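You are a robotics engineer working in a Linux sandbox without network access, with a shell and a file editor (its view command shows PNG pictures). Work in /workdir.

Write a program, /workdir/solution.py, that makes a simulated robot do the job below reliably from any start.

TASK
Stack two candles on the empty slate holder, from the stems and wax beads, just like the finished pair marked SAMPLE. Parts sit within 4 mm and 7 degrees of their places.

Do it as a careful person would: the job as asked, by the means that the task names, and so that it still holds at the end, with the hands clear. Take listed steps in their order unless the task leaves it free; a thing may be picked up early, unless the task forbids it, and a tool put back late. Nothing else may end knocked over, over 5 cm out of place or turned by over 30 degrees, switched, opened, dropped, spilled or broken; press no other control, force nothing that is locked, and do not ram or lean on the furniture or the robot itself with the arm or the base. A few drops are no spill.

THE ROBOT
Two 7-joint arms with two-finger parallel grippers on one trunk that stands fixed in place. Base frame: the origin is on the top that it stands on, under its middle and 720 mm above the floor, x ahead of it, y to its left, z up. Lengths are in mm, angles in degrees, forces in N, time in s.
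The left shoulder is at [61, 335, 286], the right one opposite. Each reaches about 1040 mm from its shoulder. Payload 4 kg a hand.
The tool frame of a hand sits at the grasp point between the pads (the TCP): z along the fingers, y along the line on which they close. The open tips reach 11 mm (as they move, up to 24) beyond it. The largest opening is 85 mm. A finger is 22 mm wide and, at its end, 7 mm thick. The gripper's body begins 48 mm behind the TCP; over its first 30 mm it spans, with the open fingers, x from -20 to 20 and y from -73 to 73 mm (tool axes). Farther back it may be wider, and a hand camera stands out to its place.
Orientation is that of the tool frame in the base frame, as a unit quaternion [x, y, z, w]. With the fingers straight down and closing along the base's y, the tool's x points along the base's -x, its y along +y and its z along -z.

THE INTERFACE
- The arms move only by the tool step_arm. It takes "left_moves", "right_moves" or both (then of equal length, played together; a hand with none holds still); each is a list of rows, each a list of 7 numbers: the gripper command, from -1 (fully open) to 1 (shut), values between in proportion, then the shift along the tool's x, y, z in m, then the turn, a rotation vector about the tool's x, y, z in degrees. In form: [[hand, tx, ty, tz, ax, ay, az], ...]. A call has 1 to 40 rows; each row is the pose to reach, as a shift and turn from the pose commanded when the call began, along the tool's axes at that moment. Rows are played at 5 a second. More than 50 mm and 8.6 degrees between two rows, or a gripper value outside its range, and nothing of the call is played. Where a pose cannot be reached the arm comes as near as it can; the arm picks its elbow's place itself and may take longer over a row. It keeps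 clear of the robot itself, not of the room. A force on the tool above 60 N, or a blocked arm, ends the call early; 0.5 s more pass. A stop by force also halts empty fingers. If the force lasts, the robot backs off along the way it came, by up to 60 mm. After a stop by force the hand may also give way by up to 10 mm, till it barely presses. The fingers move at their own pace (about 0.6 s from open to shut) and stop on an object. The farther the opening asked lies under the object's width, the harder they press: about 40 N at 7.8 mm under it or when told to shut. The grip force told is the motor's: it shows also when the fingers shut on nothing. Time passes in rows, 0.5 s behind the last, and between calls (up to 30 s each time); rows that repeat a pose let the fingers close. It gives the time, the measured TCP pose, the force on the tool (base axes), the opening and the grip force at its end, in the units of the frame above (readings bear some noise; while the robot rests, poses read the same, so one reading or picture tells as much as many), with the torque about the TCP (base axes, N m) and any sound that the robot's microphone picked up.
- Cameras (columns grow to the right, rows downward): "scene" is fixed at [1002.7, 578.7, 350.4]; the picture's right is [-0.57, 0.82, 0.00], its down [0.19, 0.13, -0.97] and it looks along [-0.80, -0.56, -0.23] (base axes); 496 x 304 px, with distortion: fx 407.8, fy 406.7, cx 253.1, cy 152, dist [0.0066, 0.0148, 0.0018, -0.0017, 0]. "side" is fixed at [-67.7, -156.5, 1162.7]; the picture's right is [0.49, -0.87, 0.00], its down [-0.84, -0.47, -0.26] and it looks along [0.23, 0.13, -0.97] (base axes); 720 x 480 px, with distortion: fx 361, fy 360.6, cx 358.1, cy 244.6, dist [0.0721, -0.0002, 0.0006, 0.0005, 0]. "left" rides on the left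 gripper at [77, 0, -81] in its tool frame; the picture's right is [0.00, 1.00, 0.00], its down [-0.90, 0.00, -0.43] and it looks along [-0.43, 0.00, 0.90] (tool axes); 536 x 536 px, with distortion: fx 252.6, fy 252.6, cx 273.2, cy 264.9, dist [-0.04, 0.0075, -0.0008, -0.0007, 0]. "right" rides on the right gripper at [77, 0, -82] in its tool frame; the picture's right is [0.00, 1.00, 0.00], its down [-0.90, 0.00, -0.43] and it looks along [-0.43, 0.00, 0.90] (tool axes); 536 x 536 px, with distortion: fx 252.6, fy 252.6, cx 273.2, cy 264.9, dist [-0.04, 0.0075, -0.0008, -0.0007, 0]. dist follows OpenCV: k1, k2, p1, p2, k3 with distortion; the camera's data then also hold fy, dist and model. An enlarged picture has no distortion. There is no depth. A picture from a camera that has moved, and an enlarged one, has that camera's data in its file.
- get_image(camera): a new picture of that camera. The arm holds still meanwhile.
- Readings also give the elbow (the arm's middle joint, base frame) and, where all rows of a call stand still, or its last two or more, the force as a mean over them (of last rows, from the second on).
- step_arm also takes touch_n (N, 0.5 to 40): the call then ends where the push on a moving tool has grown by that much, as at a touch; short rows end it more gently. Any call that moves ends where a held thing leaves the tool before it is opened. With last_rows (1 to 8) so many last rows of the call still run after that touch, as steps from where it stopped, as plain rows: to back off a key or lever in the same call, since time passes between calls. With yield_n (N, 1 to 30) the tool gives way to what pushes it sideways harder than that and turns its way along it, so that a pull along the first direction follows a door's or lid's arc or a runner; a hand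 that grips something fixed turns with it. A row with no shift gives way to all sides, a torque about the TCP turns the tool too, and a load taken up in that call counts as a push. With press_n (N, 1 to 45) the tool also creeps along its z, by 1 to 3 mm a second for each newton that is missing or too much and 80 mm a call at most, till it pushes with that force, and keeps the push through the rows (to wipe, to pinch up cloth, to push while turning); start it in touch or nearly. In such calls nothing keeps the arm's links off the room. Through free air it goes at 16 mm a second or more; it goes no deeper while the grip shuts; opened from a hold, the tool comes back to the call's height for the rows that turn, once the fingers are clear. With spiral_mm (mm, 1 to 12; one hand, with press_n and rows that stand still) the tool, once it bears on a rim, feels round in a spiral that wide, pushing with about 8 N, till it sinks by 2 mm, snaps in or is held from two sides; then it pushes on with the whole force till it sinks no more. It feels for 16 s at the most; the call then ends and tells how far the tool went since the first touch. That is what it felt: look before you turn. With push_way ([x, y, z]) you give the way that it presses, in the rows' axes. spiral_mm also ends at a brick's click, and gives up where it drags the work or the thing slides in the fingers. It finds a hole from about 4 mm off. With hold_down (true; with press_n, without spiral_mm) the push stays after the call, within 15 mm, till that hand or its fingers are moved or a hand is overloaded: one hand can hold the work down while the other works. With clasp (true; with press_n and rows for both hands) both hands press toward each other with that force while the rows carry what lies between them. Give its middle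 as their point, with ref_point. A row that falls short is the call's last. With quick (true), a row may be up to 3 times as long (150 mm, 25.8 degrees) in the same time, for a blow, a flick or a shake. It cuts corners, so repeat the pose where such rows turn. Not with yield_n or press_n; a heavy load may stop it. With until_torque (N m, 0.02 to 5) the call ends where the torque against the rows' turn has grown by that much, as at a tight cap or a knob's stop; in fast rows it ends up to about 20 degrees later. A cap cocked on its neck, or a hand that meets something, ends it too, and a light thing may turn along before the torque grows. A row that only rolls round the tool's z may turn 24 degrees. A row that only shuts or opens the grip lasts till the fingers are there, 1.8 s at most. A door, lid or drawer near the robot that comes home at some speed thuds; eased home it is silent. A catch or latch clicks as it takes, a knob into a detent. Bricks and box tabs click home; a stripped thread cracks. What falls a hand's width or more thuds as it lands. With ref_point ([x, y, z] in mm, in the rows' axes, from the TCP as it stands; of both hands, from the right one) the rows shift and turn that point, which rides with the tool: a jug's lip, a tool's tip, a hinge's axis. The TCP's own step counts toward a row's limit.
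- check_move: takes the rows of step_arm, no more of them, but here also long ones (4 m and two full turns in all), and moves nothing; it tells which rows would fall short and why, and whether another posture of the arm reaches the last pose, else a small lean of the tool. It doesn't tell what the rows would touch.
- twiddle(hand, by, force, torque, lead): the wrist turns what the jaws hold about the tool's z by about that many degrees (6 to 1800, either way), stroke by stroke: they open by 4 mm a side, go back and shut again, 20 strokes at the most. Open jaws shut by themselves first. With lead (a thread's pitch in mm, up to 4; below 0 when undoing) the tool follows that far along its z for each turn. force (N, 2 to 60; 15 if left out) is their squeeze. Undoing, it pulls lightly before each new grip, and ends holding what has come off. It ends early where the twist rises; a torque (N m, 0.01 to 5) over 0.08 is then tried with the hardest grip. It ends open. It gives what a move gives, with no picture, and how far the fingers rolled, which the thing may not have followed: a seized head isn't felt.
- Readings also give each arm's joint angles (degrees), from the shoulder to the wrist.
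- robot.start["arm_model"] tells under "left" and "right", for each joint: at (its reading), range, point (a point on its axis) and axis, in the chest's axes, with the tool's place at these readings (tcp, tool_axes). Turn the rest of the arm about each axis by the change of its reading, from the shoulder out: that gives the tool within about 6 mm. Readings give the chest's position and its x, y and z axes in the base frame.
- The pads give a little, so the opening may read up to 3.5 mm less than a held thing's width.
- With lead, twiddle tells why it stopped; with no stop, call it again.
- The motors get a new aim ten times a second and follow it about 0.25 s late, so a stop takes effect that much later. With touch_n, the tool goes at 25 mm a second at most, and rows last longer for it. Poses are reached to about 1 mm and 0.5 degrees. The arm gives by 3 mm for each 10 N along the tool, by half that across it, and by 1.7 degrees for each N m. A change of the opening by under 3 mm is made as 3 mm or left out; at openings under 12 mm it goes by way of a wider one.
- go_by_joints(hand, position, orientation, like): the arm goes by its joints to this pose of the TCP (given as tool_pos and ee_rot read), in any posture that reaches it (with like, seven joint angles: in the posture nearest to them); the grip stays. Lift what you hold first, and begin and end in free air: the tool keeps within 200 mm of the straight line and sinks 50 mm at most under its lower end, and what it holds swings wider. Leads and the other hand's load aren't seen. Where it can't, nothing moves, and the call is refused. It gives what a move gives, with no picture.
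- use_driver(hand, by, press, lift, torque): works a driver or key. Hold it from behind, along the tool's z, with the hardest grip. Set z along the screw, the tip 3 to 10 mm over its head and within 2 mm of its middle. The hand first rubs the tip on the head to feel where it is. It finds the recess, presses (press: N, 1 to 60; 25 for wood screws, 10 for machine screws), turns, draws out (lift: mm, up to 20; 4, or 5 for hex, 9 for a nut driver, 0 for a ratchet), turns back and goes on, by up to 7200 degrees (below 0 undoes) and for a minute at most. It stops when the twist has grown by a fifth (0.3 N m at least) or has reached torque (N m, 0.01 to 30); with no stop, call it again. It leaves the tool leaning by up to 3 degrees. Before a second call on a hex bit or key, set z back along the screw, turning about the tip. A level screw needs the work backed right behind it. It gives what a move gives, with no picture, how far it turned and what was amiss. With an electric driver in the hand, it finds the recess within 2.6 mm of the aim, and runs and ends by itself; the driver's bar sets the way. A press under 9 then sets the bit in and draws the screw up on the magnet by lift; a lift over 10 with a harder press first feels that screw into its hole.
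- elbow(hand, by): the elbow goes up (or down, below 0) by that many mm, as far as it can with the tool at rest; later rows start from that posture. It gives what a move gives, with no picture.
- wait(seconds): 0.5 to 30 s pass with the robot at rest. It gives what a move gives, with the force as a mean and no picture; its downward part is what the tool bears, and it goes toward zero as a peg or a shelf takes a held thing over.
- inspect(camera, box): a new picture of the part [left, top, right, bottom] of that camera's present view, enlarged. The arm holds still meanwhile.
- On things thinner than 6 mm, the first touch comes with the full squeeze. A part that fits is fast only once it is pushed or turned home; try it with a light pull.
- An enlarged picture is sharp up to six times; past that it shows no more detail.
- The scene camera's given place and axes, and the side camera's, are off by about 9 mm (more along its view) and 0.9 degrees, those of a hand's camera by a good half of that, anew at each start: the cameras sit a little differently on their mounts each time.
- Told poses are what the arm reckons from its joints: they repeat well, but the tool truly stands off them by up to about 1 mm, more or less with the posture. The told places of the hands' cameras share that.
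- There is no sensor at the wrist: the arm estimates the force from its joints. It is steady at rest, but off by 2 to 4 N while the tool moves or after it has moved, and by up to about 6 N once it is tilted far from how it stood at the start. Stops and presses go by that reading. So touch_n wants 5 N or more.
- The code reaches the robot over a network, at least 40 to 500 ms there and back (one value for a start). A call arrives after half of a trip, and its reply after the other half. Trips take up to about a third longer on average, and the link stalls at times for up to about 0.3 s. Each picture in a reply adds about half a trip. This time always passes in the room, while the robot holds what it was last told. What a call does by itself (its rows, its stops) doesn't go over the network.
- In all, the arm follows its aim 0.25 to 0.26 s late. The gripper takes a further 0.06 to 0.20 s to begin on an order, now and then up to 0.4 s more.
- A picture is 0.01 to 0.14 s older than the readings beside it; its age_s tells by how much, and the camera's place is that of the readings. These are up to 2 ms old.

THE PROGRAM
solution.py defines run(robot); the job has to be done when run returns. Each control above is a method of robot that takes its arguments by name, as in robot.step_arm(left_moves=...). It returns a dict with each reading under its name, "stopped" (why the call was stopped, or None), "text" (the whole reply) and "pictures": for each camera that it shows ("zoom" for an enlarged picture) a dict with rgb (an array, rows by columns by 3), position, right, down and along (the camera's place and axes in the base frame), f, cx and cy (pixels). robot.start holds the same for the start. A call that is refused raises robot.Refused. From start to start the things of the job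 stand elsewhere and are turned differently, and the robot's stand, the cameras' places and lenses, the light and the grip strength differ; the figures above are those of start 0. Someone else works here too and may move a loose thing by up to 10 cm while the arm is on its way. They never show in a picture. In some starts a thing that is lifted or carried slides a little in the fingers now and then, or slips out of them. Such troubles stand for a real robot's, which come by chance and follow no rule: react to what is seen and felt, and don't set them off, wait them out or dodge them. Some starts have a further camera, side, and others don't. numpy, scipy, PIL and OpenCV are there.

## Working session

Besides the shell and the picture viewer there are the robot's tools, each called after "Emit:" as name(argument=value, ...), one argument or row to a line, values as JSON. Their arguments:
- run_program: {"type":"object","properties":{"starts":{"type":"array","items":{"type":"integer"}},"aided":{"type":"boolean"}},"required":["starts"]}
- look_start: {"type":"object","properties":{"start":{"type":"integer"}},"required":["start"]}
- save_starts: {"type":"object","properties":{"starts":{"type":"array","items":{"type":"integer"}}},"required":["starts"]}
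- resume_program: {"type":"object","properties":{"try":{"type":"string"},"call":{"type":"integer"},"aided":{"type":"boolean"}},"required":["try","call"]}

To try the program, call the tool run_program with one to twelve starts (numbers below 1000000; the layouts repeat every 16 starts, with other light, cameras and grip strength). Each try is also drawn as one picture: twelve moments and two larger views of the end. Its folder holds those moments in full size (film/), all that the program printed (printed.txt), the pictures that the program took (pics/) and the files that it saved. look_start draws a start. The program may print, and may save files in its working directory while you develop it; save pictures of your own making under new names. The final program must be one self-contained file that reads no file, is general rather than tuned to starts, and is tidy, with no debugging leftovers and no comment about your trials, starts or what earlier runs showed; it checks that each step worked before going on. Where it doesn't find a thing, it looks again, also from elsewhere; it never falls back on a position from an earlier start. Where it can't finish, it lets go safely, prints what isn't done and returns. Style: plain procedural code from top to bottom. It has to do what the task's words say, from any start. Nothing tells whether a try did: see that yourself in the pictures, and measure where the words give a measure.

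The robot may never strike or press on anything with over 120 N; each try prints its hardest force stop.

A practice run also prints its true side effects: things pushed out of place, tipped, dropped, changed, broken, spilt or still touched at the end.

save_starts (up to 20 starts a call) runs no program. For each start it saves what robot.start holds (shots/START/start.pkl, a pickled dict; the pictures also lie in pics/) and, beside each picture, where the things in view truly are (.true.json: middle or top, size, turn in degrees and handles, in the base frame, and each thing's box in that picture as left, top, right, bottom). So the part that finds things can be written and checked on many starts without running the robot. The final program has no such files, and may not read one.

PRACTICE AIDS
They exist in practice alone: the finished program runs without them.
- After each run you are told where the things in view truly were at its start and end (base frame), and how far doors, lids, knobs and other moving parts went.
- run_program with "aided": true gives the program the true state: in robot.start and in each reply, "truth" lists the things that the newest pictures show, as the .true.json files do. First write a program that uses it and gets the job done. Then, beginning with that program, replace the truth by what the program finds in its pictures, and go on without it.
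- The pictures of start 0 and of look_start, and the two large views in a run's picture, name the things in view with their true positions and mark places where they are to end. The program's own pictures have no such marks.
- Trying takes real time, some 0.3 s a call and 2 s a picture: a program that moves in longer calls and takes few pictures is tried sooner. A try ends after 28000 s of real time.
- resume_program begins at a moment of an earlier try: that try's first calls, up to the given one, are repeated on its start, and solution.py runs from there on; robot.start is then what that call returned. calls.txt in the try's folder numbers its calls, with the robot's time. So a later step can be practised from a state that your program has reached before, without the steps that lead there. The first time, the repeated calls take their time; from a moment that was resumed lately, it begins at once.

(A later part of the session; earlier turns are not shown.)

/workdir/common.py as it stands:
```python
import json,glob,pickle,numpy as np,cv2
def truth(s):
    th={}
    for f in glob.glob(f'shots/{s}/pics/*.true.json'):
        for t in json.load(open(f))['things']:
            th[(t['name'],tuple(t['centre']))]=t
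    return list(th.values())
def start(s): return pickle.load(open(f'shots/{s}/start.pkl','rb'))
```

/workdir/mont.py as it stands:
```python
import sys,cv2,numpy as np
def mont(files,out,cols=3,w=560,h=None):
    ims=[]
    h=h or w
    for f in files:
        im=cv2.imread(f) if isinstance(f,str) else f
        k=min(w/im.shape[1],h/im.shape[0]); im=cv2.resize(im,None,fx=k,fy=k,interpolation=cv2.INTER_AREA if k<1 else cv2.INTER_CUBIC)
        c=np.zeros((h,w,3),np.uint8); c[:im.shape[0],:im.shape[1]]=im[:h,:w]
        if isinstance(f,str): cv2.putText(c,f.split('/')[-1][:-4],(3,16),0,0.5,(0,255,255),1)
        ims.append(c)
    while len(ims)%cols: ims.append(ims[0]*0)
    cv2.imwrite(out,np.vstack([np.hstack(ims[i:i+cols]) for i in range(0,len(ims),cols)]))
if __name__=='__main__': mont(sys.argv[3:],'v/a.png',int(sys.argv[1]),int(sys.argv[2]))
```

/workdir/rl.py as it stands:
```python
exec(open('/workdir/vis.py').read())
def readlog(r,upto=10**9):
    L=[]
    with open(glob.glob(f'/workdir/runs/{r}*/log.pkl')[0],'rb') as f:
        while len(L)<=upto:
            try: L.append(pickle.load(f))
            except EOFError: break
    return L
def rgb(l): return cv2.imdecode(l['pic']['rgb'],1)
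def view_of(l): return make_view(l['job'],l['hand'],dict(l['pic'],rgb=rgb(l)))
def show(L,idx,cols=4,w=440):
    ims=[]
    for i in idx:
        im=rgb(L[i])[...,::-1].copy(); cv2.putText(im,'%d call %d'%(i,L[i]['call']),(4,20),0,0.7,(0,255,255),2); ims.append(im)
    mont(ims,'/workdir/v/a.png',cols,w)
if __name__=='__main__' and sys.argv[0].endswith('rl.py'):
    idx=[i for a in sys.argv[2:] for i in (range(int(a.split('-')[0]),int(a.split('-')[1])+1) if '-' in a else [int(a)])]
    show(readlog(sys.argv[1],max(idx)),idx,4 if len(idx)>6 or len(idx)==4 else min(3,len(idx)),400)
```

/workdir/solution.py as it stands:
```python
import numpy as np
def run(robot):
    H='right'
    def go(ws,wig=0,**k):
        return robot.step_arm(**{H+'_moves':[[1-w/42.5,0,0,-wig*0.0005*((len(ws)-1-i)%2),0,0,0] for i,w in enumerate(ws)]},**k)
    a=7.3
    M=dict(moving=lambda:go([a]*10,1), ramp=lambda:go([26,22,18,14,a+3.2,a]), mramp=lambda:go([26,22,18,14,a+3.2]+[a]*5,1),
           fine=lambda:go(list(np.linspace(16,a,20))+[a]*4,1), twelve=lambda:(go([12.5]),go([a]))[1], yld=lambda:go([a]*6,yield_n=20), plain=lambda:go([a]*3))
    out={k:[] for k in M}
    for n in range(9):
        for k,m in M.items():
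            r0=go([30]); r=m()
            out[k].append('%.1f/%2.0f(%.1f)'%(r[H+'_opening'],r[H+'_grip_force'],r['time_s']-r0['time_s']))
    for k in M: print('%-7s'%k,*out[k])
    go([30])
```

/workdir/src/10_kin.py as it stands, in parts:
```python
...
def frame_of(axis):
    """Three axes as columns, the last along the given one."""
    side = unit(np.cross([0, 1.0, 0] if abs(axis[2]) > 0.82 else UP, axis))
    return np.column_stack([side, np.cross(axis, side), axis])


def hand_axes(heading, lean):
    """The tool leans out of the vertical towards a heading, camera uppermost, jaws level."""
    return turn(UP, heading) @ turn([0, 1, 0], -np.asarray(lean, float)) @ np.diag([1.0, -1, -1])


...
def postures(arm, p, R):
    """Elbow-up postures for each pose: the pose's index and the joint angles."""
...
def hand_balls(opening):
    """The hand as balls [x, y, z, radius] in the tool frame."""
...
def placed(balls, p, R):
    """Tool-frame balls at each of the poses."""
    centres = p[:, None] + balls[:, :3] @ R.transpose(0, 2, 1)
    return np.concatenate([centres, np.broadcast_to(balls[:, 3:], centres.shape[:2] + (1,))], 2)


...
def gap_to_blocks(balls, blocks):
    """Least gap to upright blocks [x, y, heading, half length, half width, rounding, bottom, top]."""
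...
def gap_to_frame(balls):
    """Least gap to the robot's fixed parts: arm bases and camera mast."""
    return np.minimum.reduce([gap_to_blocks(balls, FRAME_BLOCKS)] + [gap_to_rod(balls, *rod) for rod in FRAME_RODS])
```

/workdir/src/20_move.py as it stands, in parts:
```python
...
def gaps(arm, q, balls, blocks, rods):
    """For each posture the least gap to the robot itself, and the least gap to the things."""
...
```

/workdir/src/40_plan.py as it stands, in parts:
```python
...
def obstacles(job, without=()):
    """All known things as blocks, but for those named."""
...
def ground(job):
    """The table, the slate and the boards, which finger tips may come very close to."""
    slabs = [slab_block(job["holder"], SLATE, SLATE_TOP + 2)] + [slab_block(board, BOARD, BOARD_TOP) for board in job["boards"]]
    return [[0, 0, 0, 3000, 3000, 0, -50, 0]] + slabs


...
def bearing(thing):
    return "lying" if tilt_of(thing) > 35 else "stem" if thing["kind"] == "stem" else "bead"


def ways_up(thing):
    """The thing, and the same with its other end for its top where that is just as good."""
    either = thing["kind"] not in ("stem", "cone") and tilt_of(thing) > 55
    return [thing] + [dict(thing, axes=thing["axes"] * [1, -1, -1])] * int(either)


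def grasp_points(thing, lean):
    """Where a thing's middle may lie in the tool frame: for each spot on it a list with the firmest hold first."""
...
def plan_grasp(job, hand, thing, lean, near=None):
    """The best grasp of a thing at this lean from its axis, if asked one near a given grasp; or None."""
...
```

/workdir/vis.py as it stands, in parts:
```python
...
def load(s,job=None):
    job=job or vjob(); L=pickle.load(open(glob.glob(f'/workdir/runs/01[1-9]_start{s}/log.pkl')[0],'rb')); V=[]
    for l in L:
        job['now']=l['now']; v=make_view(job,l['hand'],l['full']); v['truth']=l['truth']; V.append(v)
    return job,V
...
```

Emit:
resume_program(
  try="028_start29",
  call=74,
)

```text
start 29: the program ran to its end; ended at 494 s after 136 calls; force stops 0; side effects: stack stem broken; picture: runs/034_start29/film.png
truly, at the start (base frame, mm): slate holder middle [132.0, -100.0, 17.0], turned 93.0 degrees; wax stem middle [-180.0, -304.0, 79.0], turned 135.0 degrees; wax stem middle [304.0, 180.0, 79.0], turned 135.0 degrees; blue wax bead middle [479.0, 118.0, 8.0], turned 71.0 degrees; pink wax bead middle [-201.0, -410.0, 14.0], turned 2.0 degrees; yellow wax bead middle [-80.0, -135.0, 13.0], turned -139.0 degrees; green wax bead middle [147.0, 87.0, 15.0], turned -76.0 degrees; red wax bead middle [-126.0, -465.0, 13.0], turned 31.0 degrees; purple wax bead middle [-4.0, -200.0, 16.0], turned -103.0 degrees; orange wax bead middle [226.0, 192.0, 11.0], turned -103.0 degrees; white wax bead middle [246.0, 96.0, 14.0], turned 50.0 degrees; teal wax bead middle [-232.0, -200.0, 14.0], turned -6.0 degrees; brown wax bead middle [308.0, 42.0, 19.0], turned -50.0 degrees; right bead board middle [276.0, 92.0, 15.0], turned 45.0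 degrees
truly, at the end (base frame, mm): slate holder middle [132.0, -100.0, 17.0], turned 93.0 degrees; wax stem middle [-181.0, -304.0, 79.0], turned 135.0 degrees; wax stem middle [135.0, -158.0, 89.0], turned 150.0 degrees; blue wax bead middle [479.0, 118.0, 8.0], turned 71.0 degrees; pink wax bead middle [-201.0, -410.0, 14.0], turned 2.0 degrees; yellow wax bead middle [-80.0, -135.0, 13.0], turned -140.0 degrees; green wax bead middle [147.0, 88.0, 15.0], turned -76.0 degrees; red wax bead middle [-126.0, -465.0, 13.0], turned 31.0 degrees; purple wax bead middle [-4.0, -200.0, 16.0], turned -103.0 degrees; orange wax bead middle [226.0, 192.0, 11.0], turned -103.0 degrees; white wax bead middle [246.0, 96.0, 14.0], turned 50.0 degrees; teal wax bead middle [-232.0, -200.0, 14.0], turned -6.0 degrees; brown wax bead middle [308.0, 42.0, 19.0], turned -50.0 degrees; left bead board middle [-92.0, -276.0, 15.0], turned 45.0 degrees; sticky-footed wick middle [-354.0, -425.0, 37.0], turned 135.0 degrees; sticky-footed wick middle [-387.0, -457.0, 37.0], turned 135.0 degrees
moving  8.5/24(2.8) 8.1/28(3.0) 8.1/ 5(2.9) 8.1/ 0(3.0) 8.1/ 6(2.8) 8.1/ 5(2.9) 8.1/ 2(2.8) 8.1/ 2(3.0) 8.1/ 0(2.8)
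ramp    8.7/ 4(2.6) 8.1/ 0(2.3) 8.1/ 0(2.3) 8.1/ 6(2.2) 8.1/ 0(2.3) 8.1/ 3(2.3) 8.1/ 5(2.3) 8.1/ 4(2.3) 13.1/ 0(2.5)
mramp   8.5/ 7(3.0) 8.1/ 1(3.2) 8.1/ 5(3.5) 8.1/ 1(3.5) 8.1/ 5(2.9) 8.1/ 6(2.5) 8.1/ 2(2.7) 8.1/ 3(3.3) 8.1/ 4(2.8)
fine    8.5/ 3(6.4) 8.1/ 6(6.2) 8.1/ 1(6.4) 8.5/ 0(6.5) 8.1/ 5(6.6) 8.7/ 0(6.3) 8.1/ 4(6.4) 8.1/ 1(6.5) 8.1/ 4(6.3)
twelve  8.5/ 6(2.1) 8.1/ 2(1.9) 8.5/ 0(2.1) 8.1/ 4(1.9) 8.1/ 2(2.1) 8.1/ 1(1.9) 8.1/ 1(2.0) 8.1/ 6(2.2) 8.1/ 2(2.0)
yld     8.5/ 1(2.0) 8.1/ 1(2.2) 8.1/ 5(2.2) 8.1/ 1(2.0) 8.1/ 1(1.9) 8.5/ 0(2.0) 8.1/ 0(2.1) 8.1/ 2(2.0) 8.1/ 0(2.1)
plain   8.5/ 6(1.6) 8.1/ 0(1.4) 8.1/ 2(1.5) 8.1/ 1(1.4) 8.5/ 0(1.4) 8.1/ 5(1.6) 8.1/ 6(1.4) 8.1/ 1(1.6) 8.5/ 0(1.4)
```

```bash
cd /workdir && for d in runs/014*; do echo $d $(grep -h "held" $d/trace.txt $d/printed.txt 2>/dev/null | head -8 | sed 's/.*held//' | tr '\n' ' '); done; for r in 015 016 017; do echo == $r; tail -22 runs/${r}_start2/solution.py | head -24; head -c 1500 runs/${r}_start2/printed.txt; done
```

```text
runs/014_start0 8.3 9.1 49.1 35.1 43.7 32.5 37.7
runs/014_start1 9.0 9.8 48.4 34.7
runs/014_start2 6.9 6.0 6.4
runs/014_start3 9.6 9.6 9.6 9.6 9.6 9.6 9.6 9.6
runs/014_start5 7.2 7.6 58.4 58.4 58.0 58.0 58.9 57.6
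runs/014_start6 8.7 9.6 49.9 49.6 49.6 48.4 48.4 48.7
== 015
def run(robot):
    print({k:v for k,v in robot.start.items() if k not in ('pictures','arm_model','truth','text')})
    for w in (14, 9.0, 16, 8.0, 16, 7.0, 16, 6, 16, 5, 16, 3, 16, 0, 30):
        g = 1 - w/42.5
        r = robot.step_arm(left_moves=[[g,0,0,0,0,0,0]]*3)
        print(w, r['left_opening'], r['left_grip_force'], r['left_ft_force'], r['stopped'], [ (k,v) for k,v in r.items() if 'sound' in k or 'hear' in k], len(r['text']))
    print(r['text'])
{'stopped': None, 'time_s': 187.2, 'left_tool_pos': [306.4, 181.7, 131.6], 'left_ee_rot': [-0.169, 0.971, -0.028, -0.168], 'left_ft_force': [-0.9, 1.6, 0.9], 'left_wrist_torque': [-0.27, 0.09, 0.02], 'left_opening': 30.0, 'left_grip_force': 0.0, 'left_joint angles': [15.4, 23.9, -3.6, 118.2, -12.9, 54.3, 150.4], 'left_elbow': [225.0, 289.9, 670.9], 'right_tool_pos': [279.7, -590.1, 313.9], 'right_ee_rot': [0.643, 0.766, 0.001, 0.0], 'right_ft_force': [0.1, -0.5, 0.7], 'right_wrist_torque': [-0.02, -0.15, 0.0], 'right_opening': 85.3, 'right_grip_force': 0.0, 'right_joint angles': [-49.8, 5.0, 0.4, 100.1, -0.2, 74.9, 150.2], 'right_elbow': [79.9, -361.0, 705.0], "left joints allow a turn about the tool's z of": [120.0, -360.0], 'chest position': [-0.1, 0.2, 285.8], 'chest axes': [[1.0, 0.0, 0.0], [0.0, 1.0, 0.0], [0.0, 0.0, 1.0]]}
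14 14.0 0.0 [-1.0, 1.3, 1.0] None [] 835
9.0 9.9 0.9 [-0.9, 1.2, 1.0] None [] 836
16 16.0 0.0 [-0.8, 1.1, 0.9] None [] 837
8.0 9.9 6.3 [-0.7, 1.2, 1.3] None [] 836
16 16.4 0.0 [-0.9, 1.3, 1.0] None [] 837
7.0 9.9 10.7 [-0.8, 1.2, 1.1] None [] 837
16 16.0 0.0 [-0.9, 1.3, 1.2] None [] 839
6 9.2 25.7 [-0.9, 1.2, 1.3] None [] 839
16 15.5 0.1 [-0.9, 1.2, 1.2] None [] 838
5 8.4 30.3 [-0.9, 1.2, 1.2] None [] 837
16 16.0 0.2 [-0.9, 1.4, 1.0] None [] 837
3 8.0 34.3 [-0.7, 1.1, 1.1] None [] 838
16 16.4 0.0 [-0.7, 1.4, 1.2] None [] 838
0 7.1 43.2 [-0.8, 1.6, 1.1] None [] 836
30 30.0 0.0 [-1.0, 1.5, 1.0] None [] 837
time_s: 211.3
left_tool_pos: [306.3, 181.8, 131== 016
def run(robot):
    for w in (7.6, 30, 7.3, 30, 7.0, 30, 6.7, 30, 6.4, 30, 6.0, 30, 7.2):
        g = 1 - w/42.5
        r = robot.step_arm(left_moves=[[g,0,0,0,0,0,0]]*3)
        if w<20: print(w, r['left_opening'], r['left_grip_force'], r['left_ft_force'], r['stopped'])
    r = robot.step_arm(left_moves=[[g,0,0,-0.01*k,0,0,0] for k in range(1,2)])
    print(w, r['left_opening'], r['left_grip_force'], r['left_ft_force'], r['stopped'])
7.6 9.9 6.5 [-1.0, 1.2, 1.1] None
7.3 9.9 10.6 [-0.8, 1.2, 0.9] None
7.0 9.2 23.5 [-0.6, 1.3, 1.0] None
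6.7 9.2 10.4 [-0.8, 1.1, 1.1] None
6.4 8.8 26.8 [-1.0, 1.4, 0.9] None
6.0 8.4 29.7 [-0.7, 1.3, 1.1] None
7.2 8.8 6.6 [-0.8, 1.1, 1.1] None
7.2 8.4 6.7 [0.2, 2.1, -1.1] None
== 017
import numpy as np
from scipy.spatial.transform import Rotation
def run(robot):
    R=Rotation.from_quat(robot.start['left_ee_rot']).as_matrix()
    def up(g,z,n=3):
        r=robot.step_arm(left_moves=[[g,*(np.array([0,0,z*k/n])@R/1000),0,0,0] for k in list(range(1,n+1))+[n,n,n]])
        s=[t['centre'] for t in robot.get_image(camera='left')['truth'] if t['name']=='wax stem' and t['centre'][0]>0]
        print('  ',z,r['left_tool_pos'], r['left_opening'], r['left_grip_force'], r['left_mean force'], r['stopped'],s)
    for w in (9.0,8.5,8.0):
        g = 1 - w/42.5
        r = robot.step_arm(left_moves=[[g,0,0,0,0,0,0]]*3)
        print(w, r['left_opening'], r['left_grip_force'], r['left_ft_force'], r['stopped'])
        up(g,10); up(g,-10); up(g,-2); up(g,-2); up(g,4)
        r = robot.step_arm(left_moves=[[1-30/42.5,0,0,0,0,0,0]]*3)
9.0 9.9 0.5 [-1.0, 1.3, 1.0] None
   10 [306.5, 181.4, 141.3] 9.9 0.4 [-0.4, 1.41, 0.11] None [[304.0, 180.0, 89.0]]
   -10 [306.5, 181.4, 131.4] 9.9 0.8 [-0.41, 0.7, 1.79] None [[304.0, 180.0, 79.0]]
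   -2 [306.6, 181.3, 129.4] 9.9 0.3 [0.15, 1.81, 2.56] None [[304.0, 180.0, 79.0]]
   -2 [306.9, 181.6, 127.4] 9.7 0.4 [0.58, 1.34, 1.34] None [[304.0, 180.0, 79.0]]
   4 [306.5, 181.6, 131.1] 9.7 0.3 [0.58, 0.95, -0.1] None [[304.0, 180.0, 83.0]]
8.5 9.7 7.3 [0.6, 0.7, 0.0] None
   10 [306.5, 181.6, 141.1] 9.7 7.0 [-1.38, 0.08, 0.49] None [[303.0, 180.0, 89.0]]
   -10 [306.0, 181.5, 131.4] 9.7 6.5 [0.21, 0.64, 1.67] None [[303.0, 180.0, 80.0]]
   -2 [307.0, 181.1, 131.0] 9.7 6.2 [0.24, 0.36, 7.6] None [[303.0, 180.0, 79.0]]
   -2 [307.1, 181.6, 130.5] 9.7 6.5 [0.55, 0.22, 9.05] None [[304.0, 180.0, 79.0]]
   4 [306.8, 181.6, 131.4] 9.7 6.4 [-0.47, -0.57, 1.01] None [[303.0, 180.0, 80.0]]
8.0 8.8 24.5 [-0.6, -0.5, 1.1] None
   10 [306.6, 181.6, 141.1] 8.8 24.2 [0.04, 0.78, 0.12] None [[304.0, 181.0, 89.0]]
   -10 [306.6, 181.9, 131.4] 8.8 23.4 [-0.2, 1.26, 0.9] None [[304.0, 181.0, 79.0]]
   -2 [306.9, 181.7, 131.2] 8.8 24.0 [-0.95, 1.48, 6.86] None [[304.0, 180.0, 79.0]]
   -2 [307.3, 181.5, 131.2] 8.8 24.1 [-1.51, 1.76, 12.08] None [[304.0, 180.0, 79.0]]
   4 [307.0, 181.7, 131.2] 8.8 23.8 [-0.9, 1.11, 1.65] None [[304.0, 181.0, 79.0]]
```

```bash
cd /workdir && head -3 runs/028_start28/trace.txt | cut -c1-100; cat > solution.py <<'EOF'
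import numpy as np
def run(robot):
    H='right'
    def go(ws,wig=0,**k):
        return robot.step_arm(**{H+'_moves':[[1-w/42.5,0,0,-wig*0.0005*((len(ws)-1-i)%2),0,0,0] for i,w in enumerate(ws)]},**k)
    M=dict(plain=lambda a:go([a]*3), mramp=lambda a:go([26,22,18,a+3.2]+[a]*5,1), twelve=lambda a:(go([12.5]),go([a]))[1])
    for a in (9.4,9.1,8.9,8.7,8.5,8.2,7.9,7.6,7.3):
        print(a,end=' ')
        for k,m in M.items():
            print('|',end=' ')
            for n in range(5):
                r0=go([30]); r=m(a)
                print('%.1f/%.0f'%(r[H+'_opening'],r[H+'_grip_force'])+('(%.1f)'%(r['time_s']-r0['time_s']) if k=='plain' else ''),end=' ')
        print()
    go([30])
EOF
```

```text
[47|13|183] first stem right 20 room 1.00 measured <[258.2, 110.3, 78.7] t0.3 1.00/0.86/0.31/0.92>
[49|13|189]    down [0.2, 0.3, -0.3] None
[51|13|194]    held 10.1 force 24.7 asked 7.3
```

Emit:
resume_program(
  try="028_start28",
  call=49,
)

```text
start 28: the program ran to its end; ended at 712 s after 316 calls; force stops 0; side effects: none; picture: runs/035_start28/film.png
truly, at the start (base frame, mm): slate holder middle [36.0, -158.0, 17.0], turned -128.0 degrees; wax stem middle [-250.0, -375.0, 79.0], turned 135.0 degrees; wax stem middle [258.0, 111.0, 79.0], turned 137.0 degrees; blue wax bead middle [322.0, 81.0, 14.0], turned -16.0 degrees; pink wax bead middle [-208.0, -546.0, 14.0], turned -26.0 degrees; yellow wax bead middle [-180.0, -235.0, 13.0], turned -99.0 degrees; green wax bead middle [160.0, 143.0, 11.0], turned -163.0 degrees; red wax bead middle [-165.0, -399.0, 19.0], turned -44.0 degrees; purple wax bead middle [-75.0, -318.0, 16.0], turned 135.0 degrees; orange wax bead middle [78.0, 106.0, 11.0], turned -46.0 degrees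; white wax bead middle [153.0, -9.0, 14.0], turned 49.0 degrees; teal wax bead middle [-317.0, -410.0, 14.0], turned 38.0 degrees; brown wax bead middle [199.0, -51.0, 19.0], turned -32.0 degrees; right bead board middle [234.0, 22.0, 15.0], turned 47.0 degrees
truly, at the end (base frame, mm): slate holder middle [36.0, -158.0, 17.0], turned -128.0 degrees; wax stem middle [-250.0, -375.0, 79.0], turned 135.0 degrees; wax stem middle [260.0, 112.0, 79.0], turned 130.0 degrees; blue wax bead middle [322.0, 81.0, 14.0], turned -16.0 degrees; pink wax bead middle [-208.0, -546.0, 14.0], turned -26.0 degrees; yellow wax bead middle [-180.0, -235.0, 13.0], turned -99.0 degrees; green wax bead middle [160.0, 143.0, 11.0], turned -163.0 degrees; red wax bead middle [-165.0, -399.0, 19.0], turned -44.0 degrees; purple wax bead middle [-75.0, -318.0, 16.0], turned 135.0 degrees; orange wax bead middle [78.0, 106.0, 11.0], turned -46.0 degrees; white wax bead middle [153.0, -9.0, 14.0], turned 49.0 degrees; teal wax bead middle [-317.0, -410.0, 14.0], turned 38.0 degrees; brown wax bead middle [199.0, -51.0, 19.0], turned -32.0 degrees; right bead board middle [234.0, 22.0, 15.0], turned 47.0 degrees
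9.4 | 10.1/2(2.1) 10.1/1(1.9) 10.1/1(1.8) 10.1/0(1.9) 10.1/1(1.6) | 10.1/3 10.1/2 10.1/3 10.1/2 10.1/3 | 10.1/2 10.1/1 10.1/0 10.1/1 10.1/0 
9.1 | 10.1/0(1.8) 10.1/0(1.7) 10.1/0(1.7) 10.1/0(1.8) 10.1/0(1.7) | 10.1/4 10.1/5 10.1/4 10.1/4 10.1/3 | 10.1/2 10.1/1 10.1/1 10.1/1 10.1/1 
8.9 | 10.1/4(1.9) 10.1/3(1.6) 10.1/2(1.9) 10.1/2(1.7) 10.1/2(1.7) | 10.1/3 10.1/3 10.1/2 10.1/3 10.1/3 | 10.1/2 10.1/2 10.1/1 10.1/2 10.1/1 
8.7 | 9.5/21(2.2) 10.1/2(1.8) 10.1/1(1.6) 10.1/2(1.7) 18.4/0(2.3) | 9.5/4 9.5/5 9.5/4 9.5/6 9.5/4 | 9.5/3 9.5/2 9.5/2 9.5/2 9.5/2 
8.5 | 9.5/22(1.8) 9.5/2(1.7) 9.5/7(2.3) 9.5/4(1.8) 9.5/3(1.6) | 9.5/21 9.5/22 9.5/22 9.5/22 9.5/3 | 9.5/41 9.5/3 9.5/2 9.5/2 9.5/2 
8.2 | 9.5/23(2.0) 9.5/24(1.9) 9.5/24(1.8) 9.5/23(2.0) 9.5/23(1.8) | 9.5/23 9.5/7 9.5/5 9.5/22 9.5/22 | 9.5/22 9.5/22 9.5/22 9.5/23 9.5/22 
7.9 | 9.5/23(1.7) 9.5/24(2.0) 9.5/23(2.4) 9.5/23(1.6) 9.5/23(2.1) | 9.5/7 9.5/5 9.5/24 9.5/23 9.5/8 | 9.5/4 9.5/24 9.5/23 9.5/23 9.5/23 
7.6 | 9.5/9(1.9) 9.5/25(1.7) 9.5/9(2.0) 9.5/25(1.8) 9.5/9(1.8) | 9.5/24 9.5/8 9.5/7 9.5/8 9.5/24 | 9.5/9 9.5/24 9.5/8 9.5/24 9.5/9 
7.3 | 9.5/25(2.0) 9.5/8(1.6) 9.5/25(1.6) 9.5/9(1.8) 9.5/26(1.9) | 9.5/24 9.5/9 9.5/9 9.5/24 9.5/8 | 9.5/24 9.5/8 9.5/24 9.5/9 9.5/25
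```

```bash
cd /workdir && cat > solution.py <<'EOF'
import numpy as np
def run(robot):
    H=min(('left','right'),key=lambda h:robot.start[h+'_tool_pos'][2])
    def go(ws,wig=0,**k):
        return robot.step_arm(**{H+'_moves':[[1-w/42.5,0,0,-wig*0.0005*((len(ws)-1-i)%2),0,0,0] for i,w in enumerate(ws)]},**k)
    M=dict(mramp=lambda a:go([26,22,18,a+3.2]+[a]*5,1), ramp=lambda a:go([26,22,18,a+3.2]+[a]*5), moving=lambda a:go([a]*8,1),
           m2=lambda a:go([a+3.2]+[a]*6,1), m3=lambda a:go([26,22,18,14]+[a]*5,1), m4=lambda a:go([22,16]+[a]*5,1), m5=lambda a:go([a+16,a+12.8,a+9.6,a+6.4,a+3.2]+[a]*5,1))
    for k,m in M.items():
        print('%-6s'%k,end=' ')
        for a in (9.8,9.5,9.3,9.1):
            print('|',end=' ')
            for n in range(5):
                r0=go([30]); r=m(a)
                print('%.1f'%(r[H+'_grip_force']),end=' ')
        print(r[H+'_opening'],'%.1f s'%(r['time_s']-r0['time_s']))
    go([30])
EOF
```

```text
(no output)
```

Emit:
resume_program(
  try="028_start28",
  call=49,
)

```text
start 28: the program ran to its end; ended at 771 s after 281 calls; force stops 0; side effects: none; picture: runs/036_start28/film.png
truly, at the start (base frame, mm): slate holder middle [36.0, -158.0, 17.0], turned -128.0 degrees; wax stem middle [-250.0, -375.0, 79.0], turned 135.0 degrees; wax stem middle [258.0, 111.0, 79.0], turned 137.0 degrees; blue wax bead middle [322.0, 81.0, 14.0], turned -16.0 degrees; pink wax bead middle [-208.0, -546.0, 14.0], turned -26.0 degrees; yellow wax bead middle [-180.0, -235.0, 13.0], turned -99.0 degrees; green wax bead middle [160.0, 143.0, 11.0], turned -163.0 degrees; red wax bead middle [-165.0, -399.0, 19.0], turned -44.0 degrees; purple wax bead middle [-75.0, -318.0, 16.0], turned 135.0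 degrees; orange wax bead middle [78.0, 106.0, 11.0], turned -46.0 degrees; white wax bead middle [153.0, -9.0, 14.0], turned 49.0 degrees; teal wax bead middle [-317.0, -410.0, 14.0], turned 38.0 degrees; brown wax bead middle [199.0, -51.0, 19.0], turned -32.0 degrees; right bead board middle [234.0, 22.0, 15.0], turned 47.0 degrees
truly, at the end (base frame, mm): slate holder middle [36.0, -158.0, 17.0], turned -128.0 degrees; wax stem middle [-250.0, -375.0, 79.0], turned 135.0 degrees; wax stem middle [258.0, 111.0, 79.0], turned 125.0 degrees; blue wax bead middle [322.0, 81.0, 14.0], turned -16.0 degrees; pink wax bead middle [-208.0, -546.0, 14.0], turned -26.0 degrees; yellow wax bead middle [-180.0, -235.0, 13.0], turned -99.0 degrees; green wax bead middle [160.0, 143.0, 11.0], turned -163.0 degrees; red wax bead middle [-165.0, -399.0, 19.0], turned -44.0 degrees; purple wax bead middle [-75.0, -318.0, 16.0], turned 135.0 degrees; orange wax bead middle [78.0, 106.0, 11.0], turned -46.0 degrees; white wax bead middle [153.0, -9.0, 14.0], turned 49.0 degrees; teal wax bead middle [-317.0, -410.0, 14.0], turned 38.0 degrees; brown wax bead middle [199.0, -51.0, 19.0], turned -32.0 degrees; right bead board middle [234.0, 22.0, 15.0], turned 47.0 degrees
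mramp  | 2.3 1.5 0.1 0.0 0.1 | 1.2 1.1 2.2 2.2 1.2 | 3.1 4.6 2.6 3.1 2.2 | 2.6 2.1 3.6 3.9 3.7 10.1 2.8 s
ramp   | 0.1 0.1 0.0 1.6 2.1 | 1.9 1.5 0.8 2.9 2.9 | 2.8 2.1 2.0 2.3 3.0 | 4.2 3.1 1.2 3.8 3.9 10.1 2.9 s
moving | 2.4 1.3 1.1 1.3 0.2 | 0.2 0.5 0.1 0.1 0.0 | 0.0 0.1 0.1 0.2 0.1 | 5.0 3.0 1.9 1.3 0.6 10.1 2.6 s
m2     | 0.7 0.6 0.1 0.1 1.7 | 1.4 2.2 1.0 0.8 0.7 | 0.7 0.5 0.1 0.3 0.5 | 2.5 1.5 1.2 0.5 4.9 10.1 2.6 s
m3     | 0.1 0.2 0.1 0.0 0.3 | 0.0 0.1 0.1 0.1 0.0 | 3.2 1.9 2.4 3.2 2.3 | 2.8 3.1 4.1 3.1 3.0 9.5 2.8 s
m4     | 2.1 2.7 2.3 0.1 0.1 | 3.0 2.4 2.1 2.3 2.2 | 3.7 4.1 3.1 2.6 0.2 | 0.1 1.1 0.9 2.0 1.4 9.5 3.0 s
m5     | 2.0 1.6 2.0 2.1 1.8 | 2.1 2.7 2.2 3.0 2.4 | 1.7 2.3 2.6 2.2 2.1 | 1.9 1.6 2.0 1.9 2.5 9.5 3.1 s
```

Emit:
resume_program(
  try="028_start29",
  call=74,
)

```text
start 29: the program ran to its end; ended at 759 s after 281 calls; force stops 0; side effects: none; picture: runs/037_start29/film.png
truly, at the start (base frame, mm): slate holder middle [132.0, -100.0, 17.0], turned 93.0 degrees; wax stem middle [-180.0, -304.0, 79.0], turned 135.0 degrees; wax stem middle [304.0, 180.0, 79.0], turned 135.0 degrees; blue wax bead middle [479.0, 118.0, 8.0], turned 71.0 degrees; pink wax bead middle [-201.0, -410.0, 14.0], turned 2.0 degrees; yellow wax bead middle [-80.0, -135.0, 13.0], turned -139.0 degrees; green wax bead middle [147.0, 87.0, 15.0], turned -76.0 degrees; red wax bead middle [-126.0, -465.0, 13.0], turned 31.0 degrees; purple wax bead middle [-4.0, -200.0, 16.0], turned -103.0 degrees; orange wax bead middle [226.0, 192.0, 11.0], turned -103.0 degrees; white wax bead middle [246.0, 96.0, 14.0], turned 50.0 degrees; teal wax bead middle [-232.0, -200.0, 14.0], turned -6.0 degrees; brown wax bead middle [308.0, 42.0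, 19.0], turned -50.0 degrees; right bead board middle [276.0, 92.0, 15.0], turned 45.0 degrees
truly, at the end (base frame, mm): slate holder middle [132.0, -100.0, 17.0], turned 93.0 degrees; wax stem middle [-180.0, -304.0, 79.0], turned 135.0 degrees; wax stem middle [135.0, -158.0, 89.0], turned 150.0 degrees; blue wax bead middle [479.0, 118.0, 8.0], turned 71.0 degrees; pink wax bead middle [-201.0, -410.0, 14.0], turned 2.0 degrees; yellow wax bead middle [-81.0, -134.0, 13.0], turned -140.0 degrees; green wax bead middle [147.0, 88.0, 15.0], turned -76.0 degrees; red wax bead middle [-126.0, -465.0, 13.0], turned 31.0 degrees; purple wax bead middle [-4.0, -200.0, 16.0], turned -103.0 degrees; orange wax bead middle [226.0, 192.0, 11.0], turned -103.0 degrees; white wax bead middle [246.0, 96.0, 14.0], turned 50.0 degrees; teal wax bead middle [-232.0, -200.0, 14.0], turned -6.0 degrees; brown wax bead middle [308.0, 42.0, 19.0], turned -50.0 degrees; left bead board middle [-92.0, -276.0, 15.0], turned 45.0 degrees; sticky-footed wick middle [-354.0, -425.0, 37.0], turned 135.0 degrees; sticky-footed wick middle [-387.0, -457.0, 37.0], turned 135.0 degrees
mramp  | 2.8 2.8 0.1 0.1 0.0 | 1.3 2.2 1.5 2.1 1.9 | 3.6 2.9 2.7 3.3 2.3 | 4.3 3.4 3.3 4.0 3.0 9.7 2.7 s
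ramp   | 0.0 0.2 2.4 2.4 3.1 | 2.5 2.2 2.9 2.5 2.5 | 2.9 2.7 3.0 2.2 2.6 | 2.7 4.5 3.1 4.2 2.3 9.7 3.2 s
moving | 2.8 2.0 1.9 1.9 2.0 | 1.9 2.4 2.3 2.0 2.1 | 2.3 2.3 2.2 1.6 2.5 | 2.3 2.1 1.7 1.9 2.6 9.7 2.6 s
m2     | 2.1 2.1 1.9 3.1 1.7 | 1.8 1.8 1.6 1.6 1.6 | 1.5 1.9 1.5 1.3 1.7 | 1.7 1.6 1.5 2.2 2.2 9.7 2.1 s
m3     | 2.3 3.0 0.0 0.1 0.1 | 2.1 2.8 2.9 2.8 3.2 | 2.8 3.2 3.1 2.4 2.7 | 2.9 2.1 3.0 3.1 4.3 9.7 2.5 s
m4     | 0.1 0.1 0.7 2.6 2.5 | 3.3 3.2 0.1 0.1 0.0 | 0.1 0.1 0.0 1.7 1.2 | 3.8 2.9 1.3 1.0 3.7 9.7 2.4 s
m5     | 1.9 1.8 1.5 1.8 1.0 | 1.4 1.5 1.8 1.0 1.4 | 1.1 2.3 1.5 1.5 0.3 | 1.2 0.7 1.1 2.3 1.3 9.7 3.0 s
```

```bash
cd /workdir
cat > t19.py <<'EOF'
exec(open('rl.py').read().split("if __name__")[0])
_ra=rooms_along
for run,i,name in (('028_start26',85,'red'),('027_start14',88,'green')):
    L=readlog(run,i); job=dict(L[i]['job'],trail=dict(left=[],right=[])); job['held']=dict(left=None,right=None); g=job['things'][name]; print(g['centre'],g['axes'][:,2])
    pickle.dump(job,open('job_%s.pkl'%name,'wb'))
    for mode in ('vertical','tool','end'):
        def rooms_along(job,hand,ways,R,balls,blocks):
            if mode=='tool': ways=ways[:,-1:]-R[:,None,:,2]*np.array([75,50,25,10,0])[:,None]
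            if mode=='end': ways=ways[:,-1:]+0*ways
            return _ra(job,hand,ways,R,balls,blocks)
        G=[(lean,hand[0],round(x['room'],2)) for lean in sorted(set(CLEARING_LEANS[bearing(g)]+LEANS[bearing(g)])) for hand in HANDS for one in ways_up(g) for x in [plan_grasp(job,hand,one,lean)] if x]; print(mode,G)
    if name=='red': show(L,[54,55,57,59],4,400)
EOF
python t19.py
```

```text
[ 64.89 -49.78  13.23] [ 0.01 -0.01  1.  ]
vertical []
tool []
end []
[62.58 10.53 16.52] [-0.86  0.51  0.  ]
vertical []
tool []
end []
```

View /workdir/v/a.png

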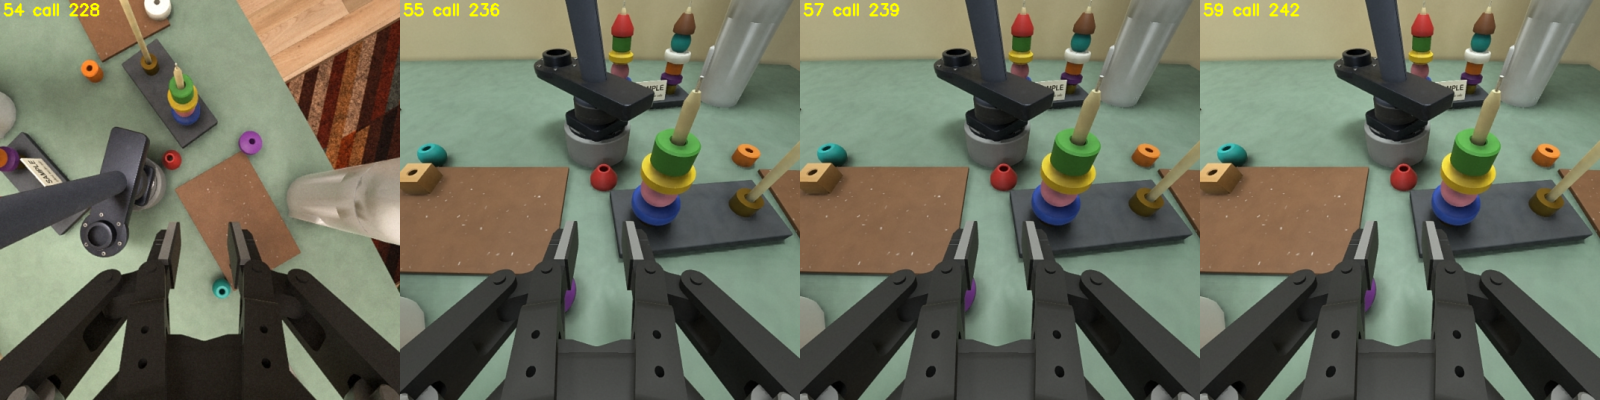

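```bash
cd /workdir && cat > t20.py <<'EOF'
exec(open('vis.py').read())
for name in ('red','green'):
  job=pickle.load(open('job_%s.pkl'%name,'rb')); g=job['things'][name]
  if name=='red': g['centre']=np.array([61.,-47,13])
  for g in ways_up(g):
   for lean in (-88,-70,-52,-30,-15,0,15,32,42,52,62,72):
    pts=grasp_points(g,lean)[0,-1]; hd=np.arange(0,360,5.); R=frame_of(g['axes'][:,2])@hand_axes(hd,np.full(len(hd),lean)); p=g['centre']-R@pts
    hb=hand_balls(2*SIZES[g['kind']][0]+8); B=placed(hb,p,R); own=gap_to_frame(B); th=gap_to_blocks(B,obstacles(job,[name])); gr=gap_to_blocks(B,ground(job))
    m=np.minimum(np.minimum(own,th),gr*20+10); k=m.argmax(); out='%s lean %d hd %d own %.0f th %.0f gr %.1f'%(name,lean,hd[k],own[k],th[k],gr[k])
    if m[k]<-8: continue
    for hand in HANDS:
        idx,q=postures(job['arms'][hand],p,R)
        if len(idx):
            o,t=gaps(job['arms'][hand],q,hb,obstacles(job,[name]),[]); mm=np.minimum(np.minimum(o,t),gr[idx]*20+10); j=mm.argmax(); out+=' | %s hd %d own %.0f th %.0f gr %.1f'%(hand,hd[idx[j]],o[j],t[j],gr[idx[j]])
    print(out)
EOF
python t20.py
```

```text
red lean -30 hd 280 own -3 th -7 gr -0.4 | left hd 280 own -3 th -7 gr -0.4 | right hd 25 own -12 th -16 gr 3.0
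red lean -15 hd 315 own 2 th 2 gr 3.3 | left hd 315 own 2 th 2 gr 3.3 | right hd 330 own 3 th -12 gr 3.3
red lean 0 hd 105 own -4 th -2 gr 1.4 | left hd 105 own -4 th -2 gr 1.4 | right hd 105 own -4 th -2 gr 1.4
red lean 15 hd 135 own -2 th 2 gr 3.3 | left hd 135 own -2 th 2 gr 3.3 | right hd 150 own -5 th -6 gr 3.3
red lean 32 hd 100 own -3 th -5 gr -0.5 | left hd 100 own -3 th -5 gr -0.5 | right hd 205 own -9 th -16 gr 2.9
red lean 42 hd 105 own -1 th -3 gr 0.9 | left hd 110 own -4 th -9 gr 1.8 | right hd 210 own -9 th -22 gr 1.6
green lean -70 hd 85 own -4 th 34 gr 3.9 | left hd 85 own -4 th 34 gr 3.9 | right hd 85 own -4 th 34 gr 3.9
green lean -52 hd 95 own -3 th 29 gr 1.3 | left hd 95 own -3 th 29 gr 1.3 | right hd 95 own -3 th 29 gr 1.3
green lean -30 hd 85 own -3 th 19 gr 0.1 | left hd 85 own -3 th 19 gr 0.1 | right hd 85 own -3 th 19 gr 0.1
green lean 42 hd 265 own -3 th 9 gr 0.6 | left hd 265 own -3 th 9 gr 0.6 | right hd 265 own -3 th 9 gr 0.6
green lean 52 hd 275 own -3 th 21 gr 1.3 | left hd 275 own -3 th 21 gr 1.3 | right hd 275 own -3 th 21 gr 1.3
green lean 62 hd 280 own -3 th 28 gr 0.5 | left hd 280 own -3 th 28 gr 0.5 | right hd 275 own -3 th 33 gr 2.5
green lean 72 hd 265 own -4 th 33 gr 3.9 | left hd 265 own -4 th 33 gr 3.9 | right hd 265 own -4 th 33 gr 3.9
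```

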